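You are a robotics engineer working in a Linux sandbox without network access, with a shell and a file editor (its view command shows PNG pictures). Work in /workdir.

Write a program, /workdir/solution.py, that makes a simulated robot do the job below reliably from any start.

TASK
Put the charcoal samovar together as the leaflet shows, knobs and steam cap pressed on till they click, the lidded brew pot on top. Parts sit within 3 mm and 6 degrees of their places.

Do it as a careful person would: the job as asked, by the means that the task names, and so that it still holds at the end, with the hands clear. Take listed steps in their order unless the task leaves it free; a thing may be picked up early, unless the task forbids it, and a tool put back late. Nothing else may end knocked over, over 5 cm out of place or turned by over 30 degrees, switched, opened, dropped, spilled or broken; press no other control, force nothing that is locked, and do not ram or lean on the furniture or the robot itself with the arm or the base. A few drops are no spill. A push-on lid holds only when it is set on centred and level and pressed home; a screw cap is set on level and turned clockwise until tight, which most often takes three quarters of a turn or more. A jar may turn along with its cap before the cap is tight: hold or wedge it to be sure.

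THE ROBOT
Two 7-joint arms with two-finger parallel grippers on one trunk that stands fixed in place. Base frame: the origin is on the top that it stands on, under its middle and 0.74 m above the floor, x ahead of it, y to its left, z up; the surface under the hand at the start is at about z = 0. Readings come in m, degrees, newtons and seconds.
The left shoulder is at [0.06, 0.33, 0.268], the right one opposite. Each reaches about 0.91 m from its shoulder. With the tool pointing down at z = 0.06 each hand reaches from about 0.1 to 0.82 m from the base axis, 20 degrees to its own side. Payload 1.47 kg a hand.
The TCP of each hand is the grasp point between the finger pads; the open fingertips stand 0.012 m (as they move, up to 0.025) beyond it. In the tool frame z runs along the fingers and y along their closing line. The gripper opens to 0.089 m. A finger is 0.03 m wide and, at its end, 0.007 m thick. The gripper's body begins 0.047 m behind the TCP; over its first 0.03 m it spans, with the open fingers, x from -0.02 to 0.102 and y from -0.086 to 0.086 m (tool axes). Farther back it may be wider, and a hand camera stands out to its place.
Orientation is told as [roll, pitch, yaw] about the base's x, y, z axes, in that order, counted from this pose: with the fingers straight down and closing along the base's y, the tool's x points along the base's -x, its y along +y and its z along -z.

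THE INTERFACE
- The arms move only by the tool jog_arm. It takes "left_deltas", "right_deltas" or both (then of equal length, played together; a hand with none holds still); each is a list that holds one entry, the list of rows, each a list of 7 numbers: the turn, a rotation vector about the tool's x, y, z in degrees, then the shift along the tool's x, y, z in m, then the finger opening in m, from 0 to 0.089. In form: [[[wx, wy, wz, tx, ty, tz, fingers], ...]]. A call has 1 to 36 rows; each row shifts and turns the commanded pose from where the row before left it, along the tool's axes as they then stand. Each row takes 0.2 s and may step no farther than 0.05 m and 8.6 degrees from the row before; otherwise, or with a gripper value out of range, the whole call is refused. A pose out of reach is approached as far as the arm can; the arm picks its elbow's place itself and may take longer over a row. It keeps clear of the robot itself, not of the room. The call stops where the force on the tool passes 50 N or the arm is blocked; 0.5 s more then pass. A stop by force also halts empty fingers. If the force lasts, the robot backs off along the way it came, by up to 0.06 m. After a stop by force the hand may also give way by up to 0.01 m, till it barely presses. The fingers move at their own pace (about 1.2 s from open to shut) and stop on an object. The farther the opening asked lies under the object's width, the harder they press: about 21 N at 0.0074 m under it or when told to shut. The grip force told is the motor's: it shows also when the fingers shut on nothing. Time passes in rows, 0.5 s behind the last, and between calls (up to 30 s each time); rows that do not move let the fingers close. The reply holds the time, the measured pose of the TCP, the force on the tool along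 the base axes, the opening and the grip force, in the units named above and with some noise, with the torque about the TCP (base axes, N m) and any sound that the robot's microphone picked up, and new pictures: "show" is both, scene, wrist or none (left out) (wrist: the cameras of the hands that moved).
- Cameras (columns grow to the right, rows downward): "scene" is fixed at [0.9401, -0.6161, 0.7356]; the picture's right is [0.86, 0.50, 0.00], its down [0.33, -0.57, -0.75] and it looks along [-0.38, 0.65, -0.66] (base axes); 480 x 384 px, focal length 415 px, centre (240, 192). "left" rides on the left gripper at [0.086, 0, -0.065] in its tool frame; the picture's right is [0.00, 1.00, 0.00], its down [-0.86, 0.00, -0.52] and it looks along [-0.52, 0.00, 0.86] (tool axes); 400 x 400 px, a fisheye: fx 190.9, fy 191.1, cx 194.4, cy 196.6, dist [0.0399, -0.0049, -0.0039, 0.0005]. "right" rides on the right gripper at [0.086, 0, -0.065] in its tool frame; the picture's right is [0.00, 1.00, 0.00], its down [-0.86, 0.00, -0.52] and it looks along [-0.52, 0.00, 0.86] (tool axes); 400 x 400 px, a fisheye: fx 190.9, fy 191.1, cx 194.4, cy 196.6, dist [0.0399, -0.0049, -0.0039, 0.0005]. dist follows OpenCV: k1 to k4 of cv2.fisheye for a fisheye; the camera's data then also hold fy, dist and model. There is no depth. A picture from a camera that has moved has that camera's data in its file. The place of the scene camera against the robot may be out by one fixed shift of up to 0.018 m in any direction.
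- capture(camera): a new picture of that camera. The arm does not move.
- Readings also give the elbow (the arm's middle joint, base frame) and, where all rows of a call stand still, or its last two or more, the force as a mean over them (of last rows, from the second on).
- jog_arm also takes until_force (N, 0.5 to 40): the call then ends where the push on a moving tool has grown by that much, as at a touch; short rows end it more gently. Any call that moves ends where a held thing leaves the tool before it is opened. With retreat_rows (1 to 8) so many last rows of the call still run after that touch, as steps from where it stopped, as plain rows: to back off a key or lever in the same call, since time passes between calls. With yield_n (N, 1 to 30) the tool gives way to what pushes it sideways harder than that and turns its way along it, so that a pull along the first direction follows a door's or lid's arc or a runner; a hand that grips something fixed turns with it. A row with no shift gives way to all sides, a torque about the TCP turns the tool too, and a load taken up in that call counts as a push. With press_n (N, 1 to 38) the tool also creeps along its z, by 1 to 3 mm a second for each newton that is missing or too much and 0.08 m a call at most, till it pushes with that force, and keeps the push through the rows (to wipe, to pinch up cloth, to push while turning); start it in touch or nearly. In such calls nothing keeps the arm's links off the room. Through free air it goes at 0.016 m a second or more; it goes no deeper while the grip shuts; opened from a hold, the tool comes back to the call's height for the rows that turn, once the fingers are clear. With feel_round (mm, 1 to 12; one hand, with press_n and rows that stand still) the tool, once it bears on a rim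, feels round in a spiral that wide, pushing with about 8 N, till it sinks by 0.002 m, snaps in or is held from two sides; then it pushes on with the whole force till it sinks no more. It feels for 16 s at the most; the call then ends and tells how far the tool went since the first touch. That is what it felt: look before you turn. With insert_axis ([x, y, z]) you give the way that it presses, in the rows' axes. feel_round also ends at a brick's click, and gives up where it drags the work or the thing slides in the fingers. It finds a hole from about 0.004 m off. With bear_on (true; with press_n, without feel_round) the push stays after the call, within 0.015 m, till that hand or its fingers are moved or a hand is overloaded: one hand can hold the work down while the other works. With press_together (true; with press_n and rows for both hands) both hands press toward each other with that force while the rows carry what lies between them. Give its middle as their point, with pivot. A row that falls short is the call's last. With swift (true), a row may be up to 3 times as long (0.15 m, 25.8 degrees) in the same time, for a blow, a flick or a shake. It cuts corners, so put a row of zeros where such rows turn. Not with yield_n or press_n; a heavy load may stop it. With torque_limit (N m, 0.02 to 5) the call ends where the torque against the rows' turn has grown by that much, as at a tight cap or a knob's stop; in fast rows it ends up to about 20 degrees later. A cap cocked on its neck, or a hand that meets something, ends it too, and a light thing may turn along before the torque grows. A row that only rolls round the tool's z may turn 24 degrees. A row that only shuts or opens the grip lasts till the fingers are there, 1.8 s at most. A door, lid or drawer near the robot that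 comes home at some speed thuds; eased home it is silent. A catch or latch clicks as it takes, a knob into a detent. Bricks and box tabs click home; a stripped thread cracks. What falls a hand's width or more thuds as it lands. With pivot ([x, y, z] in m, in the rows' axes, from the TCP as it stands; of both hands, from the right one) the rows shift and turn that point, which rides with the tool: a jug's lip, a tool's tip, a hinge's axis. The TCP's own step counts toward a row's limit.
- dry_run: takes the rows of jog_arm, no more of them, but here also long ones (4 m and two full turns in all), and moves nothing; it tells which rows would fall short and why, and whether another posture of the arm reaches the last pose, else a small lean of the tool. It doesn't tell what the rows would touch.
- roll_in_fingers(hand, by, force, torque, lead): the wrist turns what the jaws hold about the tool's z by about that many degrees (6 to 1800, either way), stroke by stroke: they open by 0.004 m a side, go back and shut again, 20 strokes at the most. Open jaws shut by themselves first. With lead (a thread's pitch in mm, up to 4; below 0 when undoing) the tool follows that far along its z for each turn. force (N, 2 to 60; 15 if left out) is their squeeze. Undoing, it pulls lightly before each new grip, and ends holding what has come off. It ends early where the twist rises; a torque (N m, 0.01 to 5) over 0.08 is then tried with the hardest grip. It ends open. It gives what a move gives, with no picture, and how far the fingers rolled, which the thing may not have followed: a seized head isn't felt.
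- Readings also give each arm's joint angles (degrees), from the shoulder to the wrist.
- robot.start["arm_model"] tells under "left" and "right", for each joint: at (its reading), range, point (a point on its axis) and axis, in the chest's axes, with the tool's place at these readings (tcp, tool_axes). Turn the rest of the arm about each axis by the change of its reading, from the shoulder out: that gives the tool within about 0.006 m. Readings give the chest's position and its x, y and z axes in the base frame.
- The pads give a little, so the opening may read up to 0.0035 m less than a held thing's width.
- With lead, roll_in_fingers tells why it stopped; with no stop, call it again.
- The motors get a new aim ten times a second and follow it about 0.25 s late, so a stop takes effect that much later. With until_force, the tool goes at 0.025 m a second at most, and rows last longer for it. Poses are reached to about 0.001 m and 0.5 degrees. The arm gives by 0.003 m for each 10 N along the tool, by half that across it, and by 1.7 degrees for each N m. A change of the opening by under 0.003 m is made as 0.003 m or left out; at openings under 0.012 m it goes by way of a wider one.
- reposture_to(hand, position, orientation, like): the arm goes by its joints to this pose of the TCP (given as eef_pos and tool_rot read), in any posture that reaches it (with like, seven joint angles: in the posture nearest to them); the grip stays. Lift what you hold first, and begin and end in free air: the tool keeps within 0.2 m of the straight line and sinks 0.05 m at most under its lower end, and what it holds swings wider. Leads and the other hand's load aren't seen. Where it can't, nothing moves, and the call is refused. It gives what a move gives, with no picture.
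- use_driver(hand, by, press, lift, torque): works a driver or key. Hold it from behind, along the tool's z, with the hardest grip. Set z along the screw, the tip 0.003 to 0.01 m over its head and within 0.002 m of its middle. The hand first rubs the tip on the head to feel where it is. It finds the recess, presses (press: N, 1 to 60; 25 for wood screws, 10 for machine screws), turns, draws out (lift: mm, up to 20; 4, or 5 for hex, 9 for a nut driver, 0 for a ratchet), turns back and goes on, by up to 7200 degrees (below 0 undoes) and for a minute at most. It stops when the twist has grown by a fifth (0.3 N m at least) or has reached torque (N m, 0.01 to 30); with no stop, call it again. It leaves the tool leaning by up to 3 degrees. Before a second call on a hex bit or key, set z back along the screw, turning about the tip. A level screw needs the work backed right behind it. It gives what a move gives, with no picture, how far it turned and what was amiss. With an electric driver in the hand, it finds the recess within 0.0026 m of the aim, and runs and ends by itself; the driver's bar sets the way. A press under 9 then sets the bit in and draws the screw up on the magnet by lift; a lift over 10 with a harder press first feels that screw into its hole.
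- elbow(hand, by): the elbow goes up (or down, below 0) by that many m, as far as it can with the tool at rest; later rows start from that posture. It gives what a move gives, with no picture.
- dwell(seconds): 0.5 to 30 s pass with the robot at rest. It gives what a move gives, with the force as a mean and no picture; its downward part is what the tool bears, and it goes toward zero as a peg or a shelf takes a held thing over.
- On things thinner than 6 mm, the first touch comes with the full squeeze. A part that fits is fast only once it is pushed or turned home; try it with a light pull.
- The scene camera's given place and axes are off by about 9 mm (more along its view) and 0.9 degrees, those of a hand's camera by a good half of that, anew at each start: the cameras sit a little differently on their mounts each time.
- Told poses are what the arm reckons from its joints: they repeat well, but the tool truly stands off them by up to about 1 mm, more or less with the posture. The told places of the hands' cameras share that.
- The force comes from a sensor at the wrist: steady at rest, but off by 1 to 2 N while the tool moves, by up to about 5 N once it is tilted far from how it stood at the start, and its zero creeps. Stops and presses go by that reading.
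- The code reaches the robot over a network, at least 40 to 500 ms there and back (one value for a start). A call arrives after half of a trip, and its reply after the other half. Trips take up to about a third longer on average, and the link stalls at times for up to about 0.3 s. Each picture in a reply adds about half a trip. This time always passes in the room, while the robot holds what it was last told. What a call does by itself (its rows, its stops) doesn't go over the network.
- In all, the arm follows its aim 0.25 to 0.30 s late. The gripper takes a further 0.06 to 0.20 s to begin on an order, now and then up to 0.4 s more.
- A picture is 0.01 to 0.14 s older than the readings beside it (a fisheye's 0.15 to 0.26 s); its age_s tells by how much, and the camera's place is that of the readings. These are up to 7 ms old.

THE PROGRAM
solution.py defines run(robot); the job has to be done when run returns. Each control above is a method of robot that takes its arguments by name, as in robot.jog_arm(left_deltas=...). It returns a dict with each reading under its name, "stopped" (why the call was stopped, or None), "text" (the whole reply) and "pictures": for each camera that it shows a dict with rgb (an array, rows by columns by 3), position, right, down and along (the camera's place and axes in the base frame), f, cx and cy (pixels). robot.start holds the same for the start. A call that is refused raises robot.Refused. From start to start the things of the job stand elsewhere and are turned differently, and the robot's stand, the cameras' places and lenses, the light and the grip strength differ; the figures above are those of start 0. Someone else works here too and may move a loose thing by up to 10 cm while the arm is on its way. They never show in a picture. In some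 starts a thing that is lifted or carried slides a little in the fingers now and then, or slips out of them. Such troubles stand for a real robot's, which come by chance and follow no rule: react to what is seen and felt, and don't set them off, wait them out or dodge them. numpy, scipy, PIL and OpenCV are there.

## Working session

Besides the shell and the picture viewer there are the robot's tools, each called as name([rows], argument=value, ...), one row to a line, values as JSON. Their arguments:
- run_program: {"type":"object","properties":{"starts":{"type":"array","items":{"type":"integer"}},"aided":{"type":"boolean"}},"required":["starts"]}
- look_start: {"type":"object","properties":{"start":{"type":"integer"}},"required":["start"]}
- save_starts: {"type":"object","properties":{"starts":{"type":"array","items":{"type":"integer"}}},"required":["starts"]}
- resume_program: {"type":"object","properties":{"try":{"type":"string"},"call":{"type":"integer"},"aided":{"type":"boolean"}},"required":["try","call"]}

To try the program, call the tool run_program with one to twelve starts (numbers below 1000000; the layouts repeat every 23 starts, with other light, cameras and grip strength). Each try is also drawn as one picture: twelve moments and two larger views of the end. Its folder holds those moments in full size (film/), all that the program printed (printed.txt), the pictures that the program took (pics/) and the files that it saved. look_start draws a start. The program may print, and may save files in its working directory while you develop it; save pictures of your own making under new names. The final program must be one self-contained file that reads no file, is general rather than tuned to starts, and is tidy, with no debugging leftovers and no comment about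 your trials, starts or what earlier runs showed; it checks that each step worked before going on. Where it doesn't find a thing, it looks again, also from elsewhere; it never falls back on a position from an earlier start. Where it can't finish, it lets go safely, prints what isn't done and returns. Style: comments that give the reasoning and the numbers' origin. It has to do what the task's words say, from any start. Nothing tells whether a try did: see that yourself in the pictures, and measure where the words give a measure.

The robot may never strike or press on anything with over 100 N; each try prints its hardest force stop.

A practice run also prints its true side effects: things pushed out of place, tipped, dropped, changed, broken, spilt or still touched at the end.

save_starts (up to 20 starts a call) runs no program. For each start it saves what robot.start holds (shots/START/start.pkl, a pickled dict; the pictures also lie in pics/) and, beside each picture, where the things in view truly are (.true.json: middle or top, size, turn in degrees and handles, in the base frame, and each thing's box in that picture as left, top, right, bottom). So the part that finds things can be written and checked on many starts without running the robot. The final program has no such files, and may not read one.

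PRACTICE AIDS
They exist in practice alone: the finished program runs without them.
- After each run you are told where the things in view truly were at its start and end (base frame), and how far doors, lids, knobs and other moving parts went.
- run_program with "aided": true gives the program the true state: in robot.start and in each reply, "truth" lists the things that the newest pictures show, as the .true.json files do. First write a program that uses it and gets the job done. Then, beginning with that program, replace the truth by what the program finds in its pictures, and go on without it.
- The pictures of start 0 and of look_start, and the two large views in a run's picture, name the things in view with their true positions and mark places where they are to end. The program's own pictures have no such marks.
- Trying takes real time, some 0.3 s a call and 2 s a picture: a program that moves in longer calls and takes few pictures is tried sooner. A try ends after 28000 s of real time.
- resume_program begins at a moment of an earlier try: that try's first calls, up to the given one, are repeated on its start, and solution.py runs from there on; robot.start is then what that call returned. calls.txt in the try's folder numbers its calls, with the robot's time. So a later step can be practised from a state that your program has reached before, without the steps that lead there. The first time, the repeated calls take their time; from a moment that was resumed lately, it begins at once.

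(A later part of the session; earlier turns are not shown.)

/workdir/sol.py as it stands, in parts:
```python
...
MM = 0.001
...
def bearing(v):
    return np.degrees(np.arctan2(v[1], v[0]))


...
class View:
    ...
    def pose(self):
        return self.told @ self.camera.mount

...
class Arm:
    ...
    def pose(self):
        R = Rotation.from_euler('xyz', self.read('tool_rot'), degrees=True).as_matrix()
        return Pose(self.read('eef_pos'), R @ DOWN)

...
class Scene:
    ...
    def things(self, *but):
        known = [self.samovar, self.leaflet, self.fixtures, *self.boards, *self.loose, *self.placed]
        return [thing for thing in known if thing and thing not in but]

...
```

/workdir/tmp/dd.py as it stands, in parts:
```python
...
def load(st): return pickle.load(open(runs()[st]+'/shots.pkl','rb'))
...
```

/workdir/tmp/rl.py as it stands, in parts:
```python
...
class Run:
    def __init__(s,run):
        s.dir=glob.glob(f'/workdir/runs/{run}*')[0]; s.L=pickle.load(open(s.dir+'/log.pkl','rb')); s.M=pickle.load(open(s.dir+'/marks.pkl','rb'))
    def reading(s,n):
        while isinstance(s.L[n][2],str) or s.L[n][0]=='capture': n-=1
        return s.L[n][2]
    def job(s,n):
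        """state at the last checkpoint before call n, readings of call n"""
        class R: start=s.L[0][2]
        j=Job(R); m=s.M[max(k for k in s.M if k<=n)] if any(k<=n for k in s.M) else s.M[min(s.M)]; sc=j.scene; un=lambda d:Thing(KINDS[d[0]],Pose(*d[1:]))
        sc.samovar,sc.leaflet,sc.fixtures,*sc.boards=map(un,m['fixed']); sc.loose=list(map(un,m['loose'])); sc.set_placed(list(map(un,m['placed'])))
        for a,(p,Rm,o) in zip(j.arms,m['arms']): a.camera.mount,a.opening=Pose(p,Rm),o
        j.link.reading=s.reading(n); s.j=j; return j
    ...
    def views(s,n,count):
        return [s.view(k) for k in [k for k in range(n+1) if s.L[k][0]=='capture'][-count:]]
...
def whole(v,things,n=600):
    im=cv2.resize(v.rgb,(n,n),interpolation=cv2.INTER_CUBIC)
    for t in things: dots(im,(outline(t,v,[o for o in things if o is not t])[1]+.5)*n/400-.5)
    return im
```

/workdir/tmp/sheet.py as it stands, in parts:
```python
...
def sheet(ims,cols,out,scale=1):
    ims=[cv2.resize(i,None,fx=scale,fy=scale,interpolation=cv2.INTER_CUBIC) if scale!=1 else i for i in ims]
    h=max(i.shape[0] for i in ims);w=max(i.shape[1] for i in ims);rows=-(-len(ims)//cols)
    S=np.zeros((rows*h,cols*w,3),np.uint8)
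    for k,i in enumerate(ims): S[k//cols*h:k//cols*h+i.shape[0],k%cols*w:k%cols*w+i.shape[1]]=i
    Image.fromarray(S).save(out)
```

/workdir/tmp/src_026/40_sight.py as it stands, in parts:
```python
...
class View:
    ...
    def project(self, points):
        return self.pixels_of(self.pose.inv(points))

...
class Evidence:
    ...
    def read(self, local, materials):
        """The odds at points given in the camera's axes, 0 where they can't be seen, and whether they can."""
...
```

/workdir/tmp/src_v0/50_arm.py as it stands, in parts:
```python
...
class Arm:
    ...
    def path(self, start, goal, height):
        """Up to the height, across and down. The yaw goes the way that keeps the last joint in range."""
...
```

```bash
cd /workdir; cat src/45_find.py
```

```text
# ---------------------------------------------------------------- finding the things

def level(shift, twist):
    """The leeway of a thing that stands upright at a known height."""
    return np.array([shift, shift, 0, 0, 0, twist], float)


def loose(shift, twist):
    return np.array([shift] * 3 + [twist] * 3, float)


def find_standing(kind, evidence, low, high, step, yaws):
    """The best place for a thing that stands on the table, from a grid of places and the yaws."""
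    spots = at_height(lattice(low, high, step).reshape(-1, 2), kind.middle[2])
    middles = np.repeat(spots, len(yaws), 0)
    turns = np.tile([turn(Z * yaw) for yaw in yaws], (len(spots), 1, 1))
    return climb(kind, middles, turns, evidence, level(0.6 * step, 6 * (len(yaws) > 1)), keep=1)[0]


def spun(thing, yaw):
    """The thing turned about its own axis."""
    return Thing(thing.kind, thing.pose @ Pose(R=turn(Z * yaw)))


def find_samovar(kind, views, others, near, calibrate=False):
    """The samovar, as far as it is built, within a good 10 cm of a place. With calibrate, the mounts of the cameras
    are corrected on it. The round body comes first, since the thin forks can't be matched till all else is right."""
    evidence = [Evidence(view, others) for view in views]
    body = find_standing(BODY if calibrate else kind, evidence, near[:2] - 0.12, near[:2] + 0.13, 0.02, [0])
    body = fit(Thing(BODY, body.pose), views, others, level(0.02, 0), (16, 12, 10, 8, 6, 5, 4, 3), calibrate=calibrate)
    evidence = [Evidence(view, others, body.middle, kind.radius) for view in views]
    samovar = max((spun(Thing(kind, body.pose), yaw) for yaw in range(0, 360, 2)), key=lambda s: match(s, evidence))
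    off_axis = Kind('', [p for p in kind.shape.pieces if isinstance(p, Prism) or span(p.frame.p, 0) > 0.005], 2)

    def borne_out(option):
        share, length = support(Thing(off_axis, option.pose), views, others + [option])
        return (share - 0.3) * length

    # Colour finds the square foot. Which of its sides have the forks, the tap and the key, only edges tell for sure.
    samovar = max((fit(spun(samovar, yaw), views, others, level(0.002, 3), (5, 3, 2)) for yaw in range(0, 360, 90)),
                  key=borne_out)
    return fit(samovar, views, others, level(0.005, 3), (5, 4, 3, 2, 2, 1.5, 1.5), calibrate=calibrate)


def find_leaflet(evidence, others):
    """It stands between the arms and faces away from the robot."""
    leaflet = find_standing(LEAFLET, evidence, (0.12, -0.2), (0.36, 0.2), 0.04, range(60, 121, 15))
    # Its printed frame makes rival edges, so the fit is begun from several places.
    views = [e.view for e in evidence]
    fits = [fit(Thing(LEAFLET, leaflet.pose.nudged(np.array([x, y, 0, 0, 0, yaw]))), views, others, level(0.03, 8),
                (12, 8, 5, 3, 2)) for x, y, yaw in ((0, 0, 0), (0.01, 0.02, 4), (0.01, -0.02, -4))]
    return max(fits, key=lambda thing: support(thing, views, others)[0])


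def find_boards(evidence, others):
    """Wood on wood shows by its edges alone, where a board is some 20 % lighter than the table. The wood in the
    pictures is laid flat, and on either side of the robot the rectangle with the clearest four such sides is a board."""
    cell, views, boards = 0.002, [e.view for e in evidence], []
    for side in (-1, 1):
        corner = np.array([0.52 - 0.32, side * 0.27 - 0.32])
        points = at_height(lattice(corner, corner + 0.639, cell), BOARD_TOP * MM)
        slopes, count = 0, 0
        for e in evidence:
            odds, seen = e.read(e.pose.inv(points), WOOD)
            wood = ndimage.binary_erosion(seen & (odds > -0.3), iterations=2)
            flat = tones(sample(e.view.image, e.view.project(points)))[..., 0]
            slopes, count = slopes + np.stack(np.gradient(flat, axis=(1, 0))) * wood, count + wood
        slopes = np.clip(slopes / (count + 0.5), -0.06, 0.06)
        size, best = slopes.shape[1:], (-1, None)
        half = np.round(np.array(BOARD_HALF) * MM / cell).astype(int)
        for yaw in np.arange(0, 180, 1.5):
            warp = cv2.getRotationMatrix2D((size[1] / 2, size[0] / 2), yaw, 1)
            score = 0
            for k, normal in enumerate(turn(Z * yaw).T[:2]):
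                across = cv2.warpAffine(np.float32(normal[0] * slopes[0] + normal[1] * slopes[1]), warp, size)
                rise = cv2.blur(across, (1, 2 * half[1]) if k == 0 else (2 * half[0], 1), borderType=cv2.BORDER_CONSTANT)
                score = score + sum(np.roll(np.maximum(s * rise, 0) ** 0.5, s * half[k], 1 - k) for s in (1, -1))
            score[:half[1]] = score[-half[1]:] = score[:, :half[0]] = score[:, -half[0]:] = 0
            row, column = np.unravel_index(score.argmax(), size)
            spot = corner + cell * cv2.invertAffineTransform(warp) @ (column, row, 1)
            best = max(best, (score.max(), Pose([*spot, 0], turn(Z * yaw))), key=lambda b: b[0])
        boards.append(fit(Thing(BOARD, best[1]), views, others, level(0.003, 1), (3, 2)))
    return boards


def find_fixtures(boards, views, others):
    """The holders and rails are on one of the boards, one way round or the other."""
    guesses = [spun(Thing(FIXTURES, board.pose), yaw) for board in boards for yaw in (0, 180)]
    return max(guesses, key=lambda guess: support(guess, views, others)[0])


def rest_turns(kind):
    """Ways in which a part may be turned to start a search from: upright, upside down and lying."""
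    tips = [np.eye(3)] + [turn(X * 180)] * (not kind.reversible)
    turns = [tip @ turn(Z * yaw) for tip in tips for yaw in range(0, kind.period or 1, 20)]
    return np.array(turns + [turn(Z * yaw) @ turn(X * 90) @ turn(Z * roll)
                             for yaw in range(0, 180 if kind.reversible else 360, 20)
                             for roll in range(0, kind.period or 1, 45)])


def search(kind, spot, evidence, shift, ground):
    """The ways in which a part may lie near the spot, by colour, the best first."""
    turns = rest_turns(kind)
    spots = spot + shift * np.array([(0, 0, 0), X, Y, -X, -Y])
    return climb(kind, np.repeat(spots, len(turns), 0), np.tile(turns, (len(spots), 1, 1)), evidence,
                 loose(shift, 14), ground)


def sightings(kind, evidence, scene, count):
    """The places where most pictures agree on the part's colour: at the heights where its middle can be on the
    table, and, as it may have fallen there, anywhere in or on the samovar."""
    cell, found = 0.004, []
    material = np.bincount(kind.dots[1], kind.dots[2].sum(0)).argmax()
    standing = kind.high[2] - kind.middle[2]
    table, axis = at_height(lattice(*FIELD, cell), 0), scene.samovar.pose.p[:2]
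    layers = [table + Z * (scene.ground(table)[..., None] + height)
              for height in {round(min(kind.high[1], standing), 2), round(standing, 2)}]
    layers += [at_height(lattice(axis - 0.12, axis + 0.12, cell), z) for z in np.arange(0.1, scene.top + 0.04, 0.012)]
    for points in layers:
        odds, seen = np.sum([e.read(e.pose.inv(points).astype(np.float32), material) for e in evidence], 0)
        # A patch of the part's own size counts, a wider field of its colour does not.
        votes, size = np.maximum(odds + 0.5 * seen, 0) / (seen + 3), min(kind.high[1], 0.025) / cell
        votes = ndimage.gaussian_filter(votes, 0.5 * size) - ndimage.gaussian_filter(votes, 2.5 * size)
        peaks = (votes == ndimage.maximum_filter(votes, 7)) & (votes > 0.05) & (points[..., 0] < FAR_EDGE + 0.008)
        found += zip(votes[peaks], points[peaks])
    best = []
    for vote, point in sorted(found, key=lambda f: -f[0]):
        if len(best) < count and all(np.linalg.norm((point - other) * (1, 1, 0.3)) > 0.015 for _, other in best):
            best.append((vote, point))
    return best


def pin_down(part, views, others):
    """Colour places a part to a few mm, but a large one that lies on the samovar, brass on brass, only to 1 cm."""
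    if part.aloft and part.kind.radius > 0.025:
        part = fit(part, views, others, loose(0.006, 10), (8, 6, 5))
    return fit(part, views, others, loose(0.003, 10), (5, 4, 3, 2, 1.5))


def merit(thing, evidence, others):
    """How well the pictures bear the thing out, by its edges and its colours: over 0.4 if it is there.
    In the dark body, or brass on brass, it is enough that the colours do not speak against it."""
    colours = match(thing, evidence)[1] / 0.3 + 0.7 * thing.aloft
    return support(thing, [e.view for e in evidence], others)[0] * np.clip(colours, 0, 1)


def find_part(kind, evidence, scene, ruled_out=(), least=0.4):
    """The part at the best of its sightings, or None. A true find is worth about 1, a false one up to 0.7."""
    best, most, others = None, least, scene.things()
    for vote, spot in sightings(kind, evidence, scene, 6 + len(ruled_out)):
        if any(np.linalg.norm(spot - other) < 0.015 for other in ruled_out):
            continue
        near = [e for e in evidence if e.view.shows(e.view.project(spot))]
        part = search(kind, spot, near, 0.002 + 0.2 * kind.radius, scene.ground if spot[2] < 0.09 else None)[0]
        if match(part, near)[1] > 0.1 and part.middle[0] < FAR_EDGE + 0.008:
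            part = pin_down(part, [e.view for e in near], others)
            if (value := merit(part, near, others) + 0.5 * vote) > most:
                best, most = part, value
        if most > 0.95:
            break
    return best


def turned_about_middle(thing, R):
    return Thing(thing.kind, thing.pose.nudged(np.r_[0, 0, 0, turn_of(R)], thing.kind.middle))


def difference(thing, pose):
    """How far (m) and by how many degrees the thing is off a pose, its symmetries allowed for."""
    kind, R = thing.kind, pose.R.T @ thing.pose.R
    tilt = angle(R[:, 2], Z)
    if kind.period:
        tilt = min(np.linalg.norm(turn_of(R @ turn(Z * yaw))) for yaw in range(0, 360, kind.period))
    return np.linalg.norm(thing.middle - pose(kind.middle)), min(tilt, 180 - tilt) if kind.reversible else tilt


def with_pins_found(lid, views, others):
    """The lid turned so that its pins and vent, brass on brass and too small for colour, lie on edges."""
    yaws = np.arange(0, 360, 2)
    shares = [support(spun(Thing(PINS, lid.pose), yaw), views, others + [lid])[0] for yaw in yaws]
    return spun(lid, yaws[np.argmax(shares)])


def let_down(part, ground):
    """A part that is nearly on the ground rests on it."""
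    gap = (part.cloud[:, 2] - ground(part.cloud)).min()
    return Thing(part.kind, part.pose.shifted(-Z * gap * (abs(gap) < 0.0025)))


def examine(guess, views, others, ground):
    """How a part lies that is thought to be near the guess, from close views; and the merit of that."""
    kind = guess.kind
    evidence = [Evidence(view, others, guess.middle, 1.5 * kind.radius + 0.015) for view in views]
    finds = search(kind, guess.middle, evidence, 0.002 + 0.2 * kind.radius, None if guess.aloft else ground)
    # Colour hardly tells one end from the other, and of the chunky knobs and cap not even where the axis is.
    options = finds + [turned_about_middle(found, turn(found.pose.R[:, 1] * 180)) for found in finds]
    if kind in (KNOB, CAP):
        options += [turned_about_middle(finds[0], R @ finds[0].pose.R.T) for R in rest_turns(kind)]
    guesses = []
    for option in options:
        if all(difference(option, other.pose)[1] > 25 for other in guesses):
            guesses.append(option)
    if kind is POT:
        guesses.append(spun(guesses[0], 180))

    def worth(thing):
        return support(thing, views, others)[0] + 0.5 * match(thing, evidence)[1]

    part = max((pin_down(start, views, others) for start in guesses + [guess]), key=worth)
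    if kind is LID:
        part = fit(with_pins_found(part, views, others), views, others, loose(0.001, 2), (2, 1.5))
    # One that is nearly on end stands exactly so, unless that fits clearly worse.
    end = Z * np.sign(part.pose.axis[2])
    upright = turned_about_middle(part, swing(part.pose.axis, end)) if angle(part.pose.axis, end) < 10 else part
    part, upright = (fit(let_down(option, ground), views, others, level(0.002, 3), (2, 1.5)) for option in (part, upright))
    part = upright if worth(upright) > worth(part) - 0.04 else part
    # A round part is counted as turned so that its y axis is level, which gives it a level closing line.
    return part if kind.period else spun(part, bearing(part.pose.R[2])), merit(part, evidence, others)


def find_load(held, view, others, lifted):
    """Where a part sits in the fingers, and the support for that. One picture tells little of its distance, so all
    but one way of shifting must be known. The pads fix it along the closing line. Till it is lifted, the ground fixes
    its height. After that it can only sink and swing, which is believed if it fits clearly better than staying put.
    The outline of a small, round part hardly shows a swing, and its reflections feign one; so there is little allowed."""
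    tool, pivot = view.tool, held.pose.inv(view.tool(Z * 0.015))
    line = tool.R[:, 1]
    forward = unit(np.cross(line, Z))
    axes = np.column_stack([forward, line, np.cross(forward, line)])
    spin = 3 * (held.kind.period == 360)
    if not lifted:
        part = fit(held, [view], others, np.array([2 * MM, 0.3 * MM, 0.2 * MM, 0.5, 1, spin]), axes=axes, pivot=pivot)
        return part, support(part, [view], others)[0]
    options = [(held, support(held, [view], others)[0])]
    twists, leeway = ((0, -9, 9), 4) if held.kind.radius > 0.025 else ((0,), 1.5)
    for sink, twist in product((0, 0.005), twists):
        slid = Thing(held.kind, held.pose.nudged(np.r_[-sink * axes[:, 2], twist * line], pivot))
        part = fit(slid, [view], others, np.array([0.5 * MM, 0.3 * MM, 2.5 * MM, 0.5, leeway, spin]), axes=axes, pivot=pivot)
        share, length = support(part, [view], others)
        if part.middle[2] < held.middle[2]:
            options.append((part, share - (1.3 + 0.7 * bool(sink or twist)) / np.sqrt(length + 1)))
    return max(options, key=lambda option: option[1])
```

```bash
cd /workdir; cat > tmp/x1.py <<'E'
from rl import *
r=Run('029_start75'); j=r.job(417); sc=j.scene
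print([ (t.kind.name,(t.middle*1e3).round(),round(bearing(t.pose.R[:,0]))) for t in sc.things()])
print(sc.fixtures.pose(np.array([(-70,90,0),(70,90,0)])*MM)*1e3)
ims=[whole(v,sc.things(),500) for v in r.views(417,3)]
j=r.job(351); ims+=[whole(v,j.scene.things(),500) for v in r.views(351,3)]
sheet(ims,3,'tmp/a.png')
E
./py tmp/x1.py
```

```text
[('samovar', array([571., -25.,  75.]), -28), ('leaflet', array([220.,  -2., 133.]), 100), ('holders and rails', array([ 540., -313.,   19.]), 90), ('board', array([ 540., -313.,    5.]), 90), ('board', array([529., 224.,   5.]), 93), ('brew pot', array([598., 211.,  36.]), 14), ('crown', array([516., 358.,  23.]), -6), ('pot lid', array([644., 127.,  24.]), 2), ('lid knob', array([ 385., -298.,    9.]), 20), ('lid knob', array([ 433., -304.,   19.]), 6), ('steam cap', array([ 450., -241.,   19.]), 66), ('flue', array([572., -25., 126.]), -28), ('wooden grip', array([649., -67., 126.]), -28), ('wooden grip', array([494.,  16., 126.]), -28), ('tap key', array([ 530., -103.,   99.]), -29), ('ring lid', array([572., -26., 159.]), -28)]
[[ 450.   -383.46   -0.  ]
 [ 449.95 -243.46   -0.  ]]
```

View /workdir/tmp/a.png

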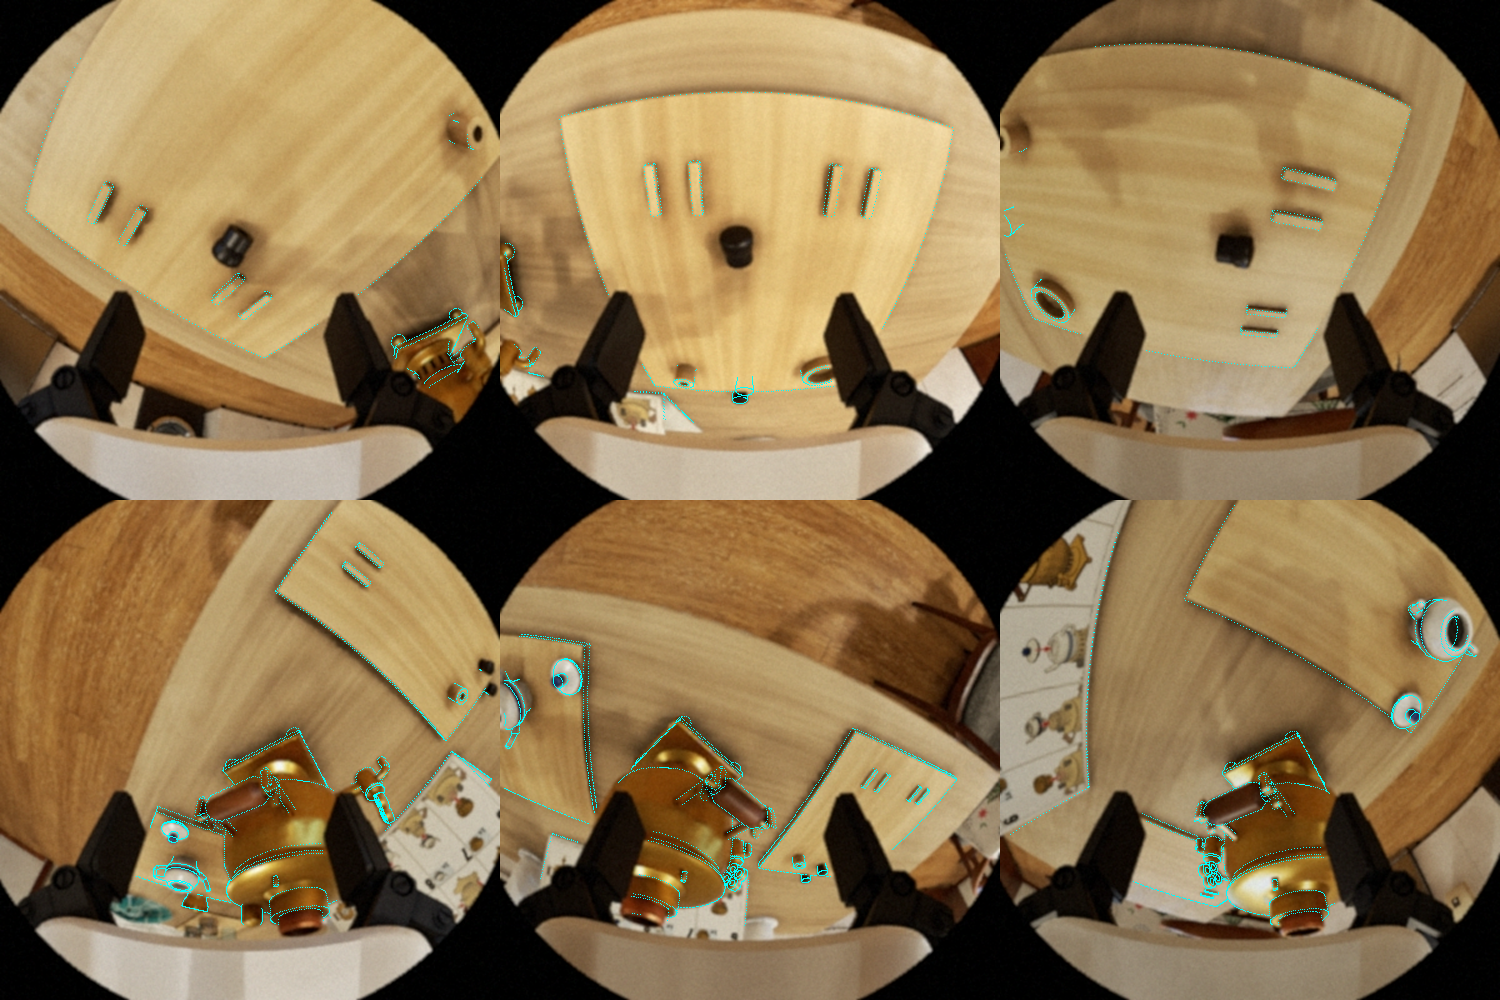

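```bash
cd /workdir; python3 - <<'E'
import sys; sys.path.insert(0,'tmp')
s=open('tmp/rl.py').read()
s=s.replace("""s.M=pickle.load(open(s.dir+'/marks.pkl','rb'))
""","""s.M=pickle.load(open(s.dir+'/marks.pkl','rb'))
        import re; m=re.findall(r"^_RESUME = \\(.*, (\\d+)\\)",open(s.dir+'/solution.py').read(),re.M)
        if m: s.L=[s.L[0]]*int(m[-1])+s.L
""")
open('tmp/rl.py','w').write(s)
E
cat > tmp/x1.py <<'E'
from rl import *
r=Run('029_start75'); j=r.job(417); sc=j.scene
ims=[whole(v,sc.things(),500) for v in r.views(417,3)]
j=r.job(351)
def crop(v,p,things,half=45):
    c=v.project(p[None])[0].round().astype(int); im=whole(v,things,2400)
    a=np.clip(c*6-half*6,0,2400-half*12); return cv2.resize(im[a[1]:a[1]+half*12,a[0]:a[0]+half*12],(500,500))
ims+=[crop(v,np.array([.59,.01,.165]),[]) for v in r.views(351,3)]
sheet(ims,3,'tmp/a.png')
E
./py tmp/x1.py; cat src/40_sight.py
```

```text
# ---------------------------------------------------------------- pictures

# Where things may lie: the part of the table top between the robot's feet and the far edge, x and y in m.
FAR_EDGE = 0.73
FIELD = np.array([(0.25, -0.58), (FAR_EDGE + 0.05, 0.52)])

# Colour clusters, measured on sample pictures under many lights. A colour is log R, log R/G and log G/B, less the
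# same for the table's wood in that picture, which takes out the exposure and the colour cast.
# Each row: material, share, mean, and the lower triangle of the Cholesky factor of the scatter.
CLUSTERS = [
    (WOOD, 0.89, (0.03, -0.01, -0.01), (0.103, -0.025, 0.029, -0.010, 0.041, 0.041)),
    (WOOD, 0.11, (-0.34, 0.05, 0.03), (0.173, -0.014, 0.038, -0.019, 0.042, 0.043)),
    (FLOOR, 1.00, (-0.10, 0.17, 0.25), (0.099, -0.026, 0.030, -0.021, 0.028, 0.043)),
    (BRASS, 0.37, (-0.03, 0.06, 0.34), (0.220, -0.099, 0.057, -0.132, 0.146, 0.156)),
    (BRASS, 0.35, (-0.35, 0.26, 0.78), (0.136, -0.024, 0.092, -0.076, 0.174, 0.157)),
    (BRASS, 0.18, (-0.54, 0.29, 0.78), (0.199, -0.031, 0.098, -0.030, 0.190, 0.207)),
    (BRASS, 0.09, (-0.87, 0.50, 1.03), (0.251, -0.065, 0.104, 0.281, -0.071, 0.184)),
    (BLACK, 0.49, (-1.11, -0.10, -0.20), (0.600, -0.032, 0.047, -0.046, 0.021, 0.053)),
    (BLACK, 0.33, (-1.19, 0.09, 0.03), (0.637, -0.047, 0.082, 0.006, 0.139, 0.113)),
    (BLACK, 0.18, (-2.02, 0.48, 0.03), (0.498, 0.125, 0.245, 0.327, -0.185, 0.122)),
    (BROWN, 0.73, (-0.56, 0.30, 0.17), (0.248, -0.108, 0.085, -0.116, 0.076, 0.103)),
    (BROWN, 0.27, (-1.00, 0.42, 0.40), (0.241, -0.078, 0.107, -0.015, 0.125, 0.194)),
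    (COPPER, 0.32, (-0.23, 0.36, 0.29), (0.217, -0.175, 0.138, -0.198, 0.144, 0.075)),
    (COPPER, 0.68, (-0.27, 0.67, 0.73), (0.108, -0.019, 0.051, -0.027, 0.083, 0.075)),
    (WHITE, 0.78, (0.16, -0.16, -0.29), (0.116, -0.021, 0.032, -0.023, 0.031, 0.033)),
    (WHITE, 0.22, (-0.29, -0.04, -0.15), (0.260, -0.035, 0.062, -0.041, 0.089, 0.051)),
    (BLUE, 1.00, (-0.78, -0.13, -0.45), (0.482, 0.031, 0.137, 0.150, 0.155, 0.077)),
    (TIN, 1.00, (-1.53, -0.08, -0.11), (0.491, -0.018, 0.069, -0.019, 0.059, 0.087))]


def tones(rgb):
    """The 8 keeps the grain of dark pixels from swamping their colour."""
    red, green, blue = np.moveaxis(np.log(rgb + np.float32(8)), -1, 0)
    return np.stack([red, red - green, green - blue], -1)


def likelihoods(colours):
    """The density of each colour under each material; the small constant stands for glints and reflections."""
    density = np.full((FLOOR + 1, len(colours)), 0.003, np.float32)
    for material, share, mean, (a, b, c, d, e, f) in CLUSTERS:
        z = (colours - np.float32(mean)) @ np.linalg.inv([(a, 0, 0), (b, c, 0), (d, e, f)]).T.astype(np.float32)
        density[material] += share / (15.7 * a * c * f) * np.exp(-0.5 * np.minimum((z * z).sum(1), 60))
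    return density


def sample(image, pixels):
    """Bilinear values of an image at pixel positions of any array shape."""
    flat = pixels.reshape(-1, 2).astype(np.float32)
    grid = np.resize(flat, (len(flat) // 1024 + 1, 1024, 2)) if len(flat) else np.zeros((1, 1, 2), np.float32)
    values = cv2.remap(image, grid, None, cv2.INTER_LINEAR, borderMode=cv2.BORDER_REPLICATE)
    return values.reshape(-1, *image.shape[2:])[:len(flat)].reshape(pixels.shape[:-1] + image.shape[2:])


def lattice(low, high, step):
    """The points of a plane grid, as an array of rows by columns by (first, second coordinate)."""
    return np.stack(np.meshgrid(*(np.arange(a, b, step) for a, b in zip(low, high))), -1)


def at_height(points, z):
    return np.concatenate([points[..., :2], np.full((*points.shape[:-1], 1), z)], -1)


class Camera:
    """How a hand camera truly sits, against where it is told to be."""

    def __init__(self):
        self.mount = Pose()


class View:
    """One picture of a hand camera, with the pose and the opening of that hand."""

    def __init__(self, picture, camera, tool, width):
        self.camera, self.tool, self.hand = camera, tool, hand_at(round(width, 4))
        u, _, vt = np.linalg.svd(np.column_stack([picture[k] for k in ('right', 'down', 'along')]))
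        self.told = Pose(picture['position'], u @ vt)
        self.rgb = picture['rgb']
        self.image = self.rgb.astype(np.float32)
        self.size = np.array(self.rgb.shape[1::-1])
        self.focal = np.array([picture['f'], picture['fy']], np.float32)
        self.centre = np.array([picture['cx'], picture['cy']], np.float32)
        self.dist = [float(k) for k in picture['dist']]

    @property
    def pose(self):
        return self.told @ self.camera.mount

    def stretch(self, theta):
        k, t = self.dist, theta * theta
        return 1 + t * (k[0] + t * (k[1] + t * (k[2] + t * k[3])))

    def pixels_of(self, local):
        """Where points given in the camera's own axes appear."""
        r = np.sqrt(local[..., 0] ** 2 + local[..., 1] ** 2) + 1e-9
        theta = np.minimum(np.arctan2(r, local[..., 2]), 1.6)
        return local[..., :2] * (theta * self.stretch(theta) / r)[..., None] * self.focal + self.centre

    def project(self, points):
        return self.pixels_of(self.pose.inv(points))

    def rays(self, pixels):
        m = (pixels - self.centre) / self.focal
        theta = r = np.maximum(np.linalg.norm(m, axis=-1, keepdims=True), 1e-12)
        for _ in range(4):
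            theta = r / self.stretch(theta)
        return np.concatenate([m * np.sin(theta) / r, np.cos(theta)], -1) @ self.pose.R.T

    def shows(self, pixels):
        """The lens lights a circle of some 210 px; its rim is dim and smeared."""
        inside = (pixels > 3).all(-1) & (pixels < self.size - 4).all(-1)
        return inside & (np.linalg.norm(pixels - self.centre, axis=-1) < 200)

    def hand_depth(self, rays):
        return self.hand.cast(self.tool.inv(self.pose.p), rays @ self.tool.R)

    def depth(self, rays, things):
        """How far each ray goes before the hand or one of the things stops it."""
        return np.min([self.hand_depth(rays)] + [thing.cast(self.pose.p, rays)[0] for thing in things], 0)

    @cached_property
    def wood(self):
        """The colour of the table: the median over the pixels that look at it, of those that could be wood."""
        pixels = lattice((0, 0), self.size, 5).reshape(-1, 2)
        rays = self.rays(pixels)
        spots = self.pose.p[:2] + rays[:, :2] * self.pose.p[2] / np.maximum(-rays[:, 2:], 0.01)
        colours = tones(sample(self.image, pixels))
        # Under any light the wood has log G/B between 0.2 and 0.5; brass lies above, white and black below.
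        good = self.shows(pixels) & (abs(colours[:, 2] - 0.36) < 0.24) & (colours[:, 0] > 4)
        table = good & (spots > (0.1, -0.6)).all(1) & (spots < (FAR_EDGE, 0.5)).all(1)
        return np.median(colours[table if table.sum() > 50 else good if good.any() else slice(None)], 0)


# ---------------------------------------------------------------- finding things by their colours

class Evidence:
    """What the colours in a picture say about a further thing, given those that are known.
    With a centre and a radius, only the part of the picture round that ball is used."""

    def __init__(self, view, things, centre=None, radius=None):
        self.view, self.pose = view, view.pose
        low, high = np.zeros(2), view.size
        if centre is not None:
            outline = view.project(centre + radius * SIGHTS)
            low, high = np.clip(outline.min(0), 0, high - 2), np.clip(outline.max(0), 2, high)
        self.step = 1 if np.prod(high - low) < 150 ** 2 else 1.6
        self.corner = np.floor(low).astype(np.float32)
        pixels = lattice(self.corner, np.maximum(high, self.corner + 2), self.step)
        self.rows, self.columns = pixels.shape[:2]
        pixels = pixels.reshape(-1, 2)
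        self.rays = view.rays(pixels)
        self.density = likelihoods(tones(sample(view.image, pixels)) - view.wood)
        # Where nothing is known, it is mostly wood, beyond the table the floor, and now and then anything else.
        spots = self.pose.p[0] + self.rays[:, 0] * self.pose.p[2] / np.maximum(-self.rays[:, 2], 0.01)
        self.rival = (0.6 * self.density[WOOD] + np.where(spots > FAR_EDGE - 0.01, 0.4, 0.01) * self.density[FLOOR]
                      + 0.01 * self.density.sum(0) + 0.004)
        self.depth = np.where(view.shows(pixels), view.hand_depth(self.rays), 0)
        self.depth[np.isfinite(self.depth)] = 0
        for thing in things:
            self.explain(thing)

    def explain(self, thing):
        """From now on the thing hides what is behind it, and its own colour is no news in front of it."""
        distance, material = thing.cast(self.pose.p, self.rays)
        hit = np.flatnonzero(distance < self.depth)
        self.depth[hit] = distance[hit] + 0.002
        if thing.kind is LEAFLET:  # printed in all colours
            self.rival[hit] = self.density[:, hit].max(0)
        else:
            self.rival[hit] = np.maximum(self.density[material[hit], hit], 0.3 * self.rival[hit])
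        self.__dict__.pop('odds', None)

    @cached_property
    def odds(self):
        """From -1, surely not that material, to 1."""
        return (self.density - self.rival) / (self.density + self.rival)

    def read(self, local, materials):
        """The odds at points given in the camera's axes, 0 where they can't be seen, and whether they can."""
        column, row = np.moveaxis((self.view.pixels_of(local) - self.corner) / self.step + 0.5, -1, 0)
        inside = (column >= 0) & (column < self.columns) & (row >= 0) & (row < self.rows)
        index = (row.astype(int) * self.columns + column.astype(int)) * inside
        seen = inside & (np.einsum('...i,...i', local, local) < self.depth[index] ** 2)
        return self.odds[materials, index] * seen, seen


def likeness(kind, middles, turns, evidence):
    """For each guess of where the thing's middle is and how it is turned: the odds summed over the area that it
    would cover in the pictures, and that area. Both are solid angles."""
    points, materials, shown = kind.dots
    points = (points - kind.middle).astype(np.float32)
    score, area = np.zeros((2, len(middles)))
    for e in evidence:
        sight = np.einsum('nij,ni->nj', turns, e.pose.p - middles)
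        weight = shown[(sight @ SIGHTS.T).argmax(1)]
        local = points @ (turns.transpose(0, 2, 1) @ e.pose.R).astype(np.float32)
        odds, seen = e.read(local + e.pose.inv(middles).astype(np.float32)[:, None], materials)
        near = 1 / (sight * sight).sum(1)
        score += (weight * odds).sum(1) * near
        area += (weight * seen).sum(1) * near
    return score, area


def climb(kind, middles, turns, evidence, leeway, ground=None, rounds=9, keep=4):
    """Improve all guesses side by side by a pattern search whose steps shrink from the leeway, dropping the worst
    as it goes. With a ground, each guess is let down onto it. Gives things, the best first."""

    def moved(steps):
        n, tries = steps.shape[:2]
        R = Rotation.from_rotvec(steps[..., 3:].reshape(-1, 3), degrees=True).as_matrix() @ np.repeat(turns, tries, 0)
        p = (middles[:, None] + steps[..., :3]).reshape(-1, 3)
        if ground:
            points = (kind.dots[0] - kind.middle) @ R.transpose(0, 2, 1) + p[:, None]
            p[:, 2] += (ground(points) - points[..., 2]).max(1)
        return p.reshape(n, tries, 3), R.reshape(n, tries, 3, 3), likeness(kind, p, R, evidence)[0].reshape(n, tries)

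    middles, turns, scores = (a[:, 0] for a in moved(np.zeros((len(middles), 1, 6))))
    axes = np.diag(leeway)[(leeway > 0) & ((np.arange(6) != 2) | (ground is None))]
    for k in range(rounds):
        order = np.argsort(-scores)[:max(keep, int(20 * 0.65 ** k))]
        middles, turns, scores = middles[order], turns[order], scores[order]
        steps = axes * 0.78 ** k
        probes = moved(np.tile(np.vstack([steps, -steps]), (len(order), 1, 1)))
        ahead, behind = np.split(probes[2], 2, 1)
        bend = np.maximum(2 * scores[:, None] - ahead - behind, 0.5 * abs(ahead - behind) + 1e-12)
        leap = moved(((0.5 * (ahead - behind) / bend) @ steps)[:, None] * np.array([0.5, 1])[:, None])
        options = [np.concatenate([a[:, None], b, c], 1) for a, b, c in zip((middles, turns, scores), probes, leap)]
        middles, turns, scores = (a[np.arange(len(order)), options[2].argmax(1)] for a in options)
    return [Thing(kind, Pose(middles[i] - turns[i] @ kind.middle, turns[i])) for i in np.argsort(-scores)]


def match(thing, evidence):
    """The thing's summed odds, and their mean over what should be seen of it: near 1 if it is there."""
    score, area = likeness(thing.kind, thing.middle[None], thing.pose.R[None], evidence)
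    return score[0], score[0] / (area[0] + 1e-4)


# ---------------------------------------------------------------- fitting things by their edges

def outline(thing, view, others):
    """The thing's edges that show in the view: points, pixels, directions along and across, and weights."""
    shape, pose, eye = thing.kind.shape, thing.pose, view.pose.p
    points, tangents, valid = shape.edges(pose.inv(eye))
    points, tangents = pose(points[valid]), tangents[valid] @ pose.R.T
    pixels = view.project(points)
    run = (view.project(points + 0.1 * shape.spacing * tangents) - pixels) * 10
    length, distance = np.linalg.norm(run, axis=1), np.linalg.norm(points - eye, axis=1)
    keep = view.shows(pixels) & (length > 0.2)
    keep[keep] = thing.cast(eye, unit(points[keep] - eye))[0] > distance[keep] - 0.0003
    points, pixels, along, length, distance = points[keep], pixels[keep], unit(run[keep]), length[keep], distance[keep]
    across = along[:, ::-1] * (1, -1)
    sides = [view.rays(pixels + s * across) for s in (-1.5, 1.5)]
    keep = np.minimum(*(view.depth(rays, others) for rays in sides)) > distance - 0.001
    # An edge between two materials is sure to show; one within a material only by the shading.
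    border = np.not_equal(*(thing.cast(eye, rays)[1] for rays in sides))
    weights = np.minimum(length, 1.5) / 1.5 * np.where(border, 1, 0.25)
    return points[keep], pixels[keep], along[keep], across[keep], weights[keep]


def find_edges(view, pixels, along, across, reach):
    """The offset (px) of the nearby colour step across each model edge, and how clear it is, from 0 to 1."""
    offsets = np.arange(-reach - 1.25, reach + 1.3, 0.5)
    line = pixels[:, None] + offsets[:, None] * across[:, None]
    profile = sum(sample(view.image, line + k * along[:, None]) for k in (-1, 0, 1)) / 3
    step = np.linalg.norm(profile[:, 3:] - profile[:, :-3], axis=2)
    offsets = offsets[2:-3] + 0.25
    before, here, after = step[:, :-2], step[:, 1:-1], step[:, 2:]
    peaks = here * (here >= before) * (here > after)
    best = np.arange(len(step)), (peaks * np.exp(-0.85 * (offsets / reach) ** 2)).argmax(1)
    fine = 0.25 * (before - after)[best] / np.minimum((before - 2 * here + after)[best], -1e-6)
    # Grain gives steps of up to some 10 grey levels; 35 is a plain edge.
    return offsets[best[1]] + np.clip(fine, -0.25, 0.25), np.minimum(peaks[best] / 35, 1) * (peaks[best] > 10)


def support(thing, views, others):
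    """The share of the thing's edges that lie on edges in the pictures, and how much edge (px) was in view."""
    found = total = 0.0
    for view in views:
        _, pixels, along, across, weights = outline(thing, view, others)
        offsets, clarity = find_edges(view, pixels, along, across, 2)
        found += (weights * clarity * np.exp(-0.5 * (offsets / 0.7) ** 2)).sum()
        total += weights.sum()
    return found / (total + 1), 1.5 * total


def fit(thing, views, others, leeway, reaches=(4, 3, 2, 1.5), axes=np.eye(3), pivot=None, calibrate=False):
    """The thing moved so that its edges lie on those in the pictures. leeway tells how far it may well be off,
    along (m) and about (degrees) the axes, which run through its middle or a pivot in its own frame.
    With calibrate, the mounts of the cameras are corrected as well."""
    thing, pivot = Thing(thing.kind, thing.pose), thing.kind.middle if pivot is None else pivot
    cameras = list(dict.fromkeys(view.camera for view in views)) if calibrate else []
    # The mounts are said to be off by about 5 mm and half a degree.
    prior = np.maximum(np.concatenate([leeway] + [[0.006] * 3 + [0.8] * 3] * len(cameras)), 1e-7)
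    gone = np.zeros(len(prior))
    for reach in reaches:
        slopes, errors, weights = [], [], []
        for view in views:
            points, pixels, along, across, weight = outline(thing, view, others)
            offsets, clarity = find_edges(view, pixels, along, across, reach)
            pull = np.column_stack([((view.project(points + 1e-5 * d) - pixels) * across).sum(1) for d in np.eye(3)]) * 1e5
            slope = [pull @ axes, np.radians(np.cross(points - thing.pose(pivot), pull)) @ axes]
            for camera in cameras:
                own = -view.told.R * (camera is view.camera)
                slope += [pull @ own, np.radians(np.cross(points - view.pose.p, pull)) @ own]
            slopes.append(np.hstack(slope) * prior)
            errors.append(offsets)
            weights.append(weight * clarity ** 2)
        slope, error, weight = np.vstack(slopes), np.concatenate(errors), np.concatenate(weights)
        scale, step = max(0.5, reach / 3), np.zeros(len(prior))
        for _ in range(6):
            # Geman-McClure weights drop the wrong edges; neighbours err together, so four count as one.
            w = weight / (1 + ((error - slope @ step) / scale) ** 2) ** 2 / (4 * scale ** 2)
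            step = np.linalg.solve((slope.T * w) @ slope + np.eye(len(prior)), (slope.T * w) @ error - gone)
        gone += step
        step = (step * prior).reshape(-1, 6)
        thing.pose = thing.pose.nudged((step[0].reshape(2, 3) @ axes.T).ravel(), pivot)
        for camera, change in zip(cameras, step[1:]):
            camera.mount = camera.mount.nudged(change)
    return thing
```

View /workdir/tmp/a.png

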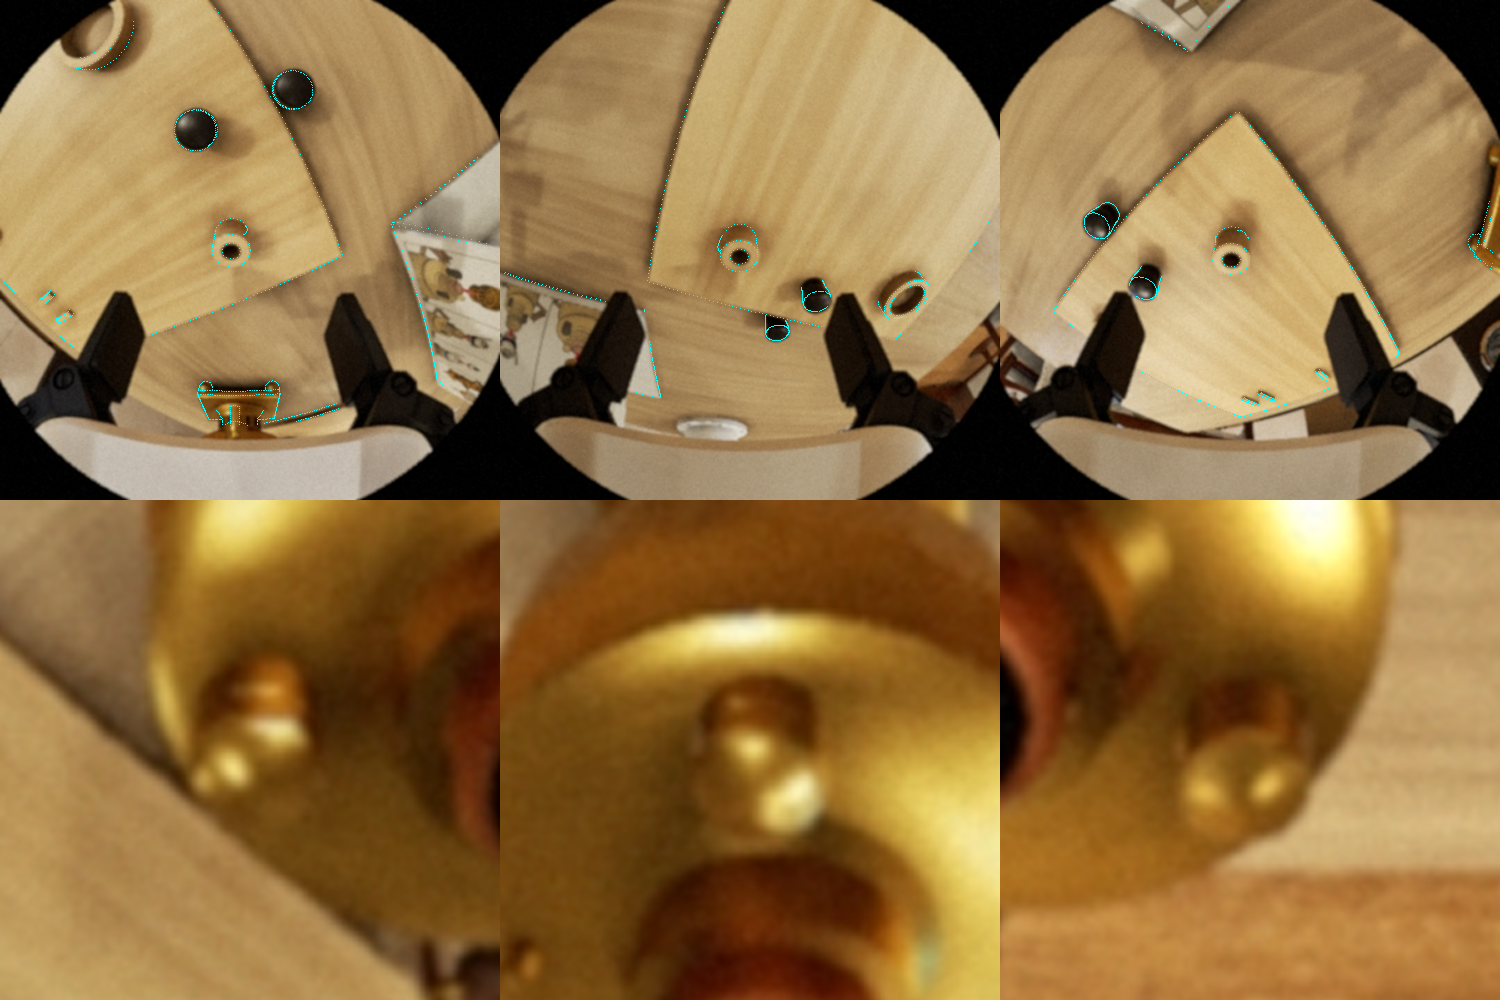

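```bash
cd /workdir; cp -r src tmp/src_029; sed -n '/1222  2571s/,$p' runs/029_start75/printed.txt | grep -v "track\|sits" | cut -c1-170 | head -50; cat > tmp/x1.py <<'E'
from rl import *
r=Run('029_start75'); ims=[]
for n,m in ((1245,1288),(1300,1358),(1421,1428)):
    j=r.job(min(k for k in r.M if k>=n)); 
    ims+=[whole(v,[],500) for v in r.views(n,3)]
sheet(ims,3,'tmp/a.png')
print(sorted(r.M))
E
./py tmp/x1.py
```

```text
[1222  2571s] DROPPED brew pot from [-72.1 108.5 254.9] to [(array([120.,  29.,  29.]), 90)]
Trying again: dropped for practice.
[1222  2571s] -- step 9 brew pot
[1235  2607s] examine brew pot [529.8  67.8  26. ] merit 0.00 d[-161.2  122.8   -3. ] tilt 180.0/90 yaw-143.1
[1235  2607s] SOUGHT brew pot [689.3 -56.6  29.6]
[1247  2641s] examine brew pot [689.7 -56.1  29. ] merit 0.76 d[-1.3 -1.1  0. ] tilt 90.9/90 yaw0.5
[1277  2718s] CHECKED
[1277  2718s] NO PLAN
[1277  2718s] SHOVE brew pot right lean 60 [ 0. 82.  0.]
[1287  2764s] -- step 9 brew pot
[1300  2802s] examine brew pot [676.5  14.   29. ] merit 0.69 d[-0.5  2.   1. ] tilt 91.2/90 yaw-0.0
[1300  2802s] NO PLAN
[1300  2802s] SHOVE brew pot right lean 62 [ 0. 37.  0.]
[1308  2844s] -- step 9 brew pot
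Trying again: the right arm finds no free way.
[1358  2916s] REFOUND [571.4 -25.2  -0. ] [[0.57, 3727.92], [0.49, 312.01]] d[ 0.   2.7 -0. ] yaw-0.1
[1358  2916s]    REVIEW brew pot [676.3  33.2  29.5] tilt 90
[1358  2916s]    REVIEW pot lid [644.5 126.5  22.6] tilt 1
[1358  2916s] -- step 9 brew pot
[1369  2964s] examine brew pot [676.1  35.7  29. ] merit 0.73 d[-0.9  1.7  1. ] tilt 90.9/90 yaw0.1
[1398  3033s] CHECKED
[1398  3033s] NO PLAN
[1398  3033s] SHOVE brew pot left lean 30 [-26.2  26.2   0. ]
[1408  3074s] -- step 9 brew pot
[1421  3109s] examine brew pot [664.3  56.5  28.9] merit 0.65 d[-0.7 -0.5  0.9] tilt 90.0/90 yaw0.4
[1421  3109s] NO PLAN
[1421  3109s] SHOVE brew pot left lean 15 [-35.7   9.6   0. ]
[1428  3143s] -- step 9 brew pot
[1428  3143s] SKIPPED brew pot [([0.665, 0.057, 0.028], 90)]
Traceback (most recent call last):
  File "solution.py", line 2366, in run
    _run(_spy)
    ~~~~^^^^^^
  File "solution.py", line 2180, in run
    job.work()
    ~~~~~~~~^^
  File "solution.py", line 2168, in work
    self.advance(step)
    ~~~~~~~~~~~~^^^^^^
  File "solution.py", line 2320, in _adv
    raise RuntimeError('enough')
RuntimeError: enough

[1428  3143s] END {'jog_arm': array([ 547. , 1490.7, 2217.5]), 'reposture_to': array([285. , 811.2, 915.4]), 'capture': array([276. , 161.5,   0. ]), 'dwell': array([ 5. 
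[315, 344, 399, 406, 461, 582, 641, 695, 777, 821, 850, 881, 969, 996, 1074, 1105, 1145, 1162, 1222, 1287, 1308, 1358, 1408, 1428]
```

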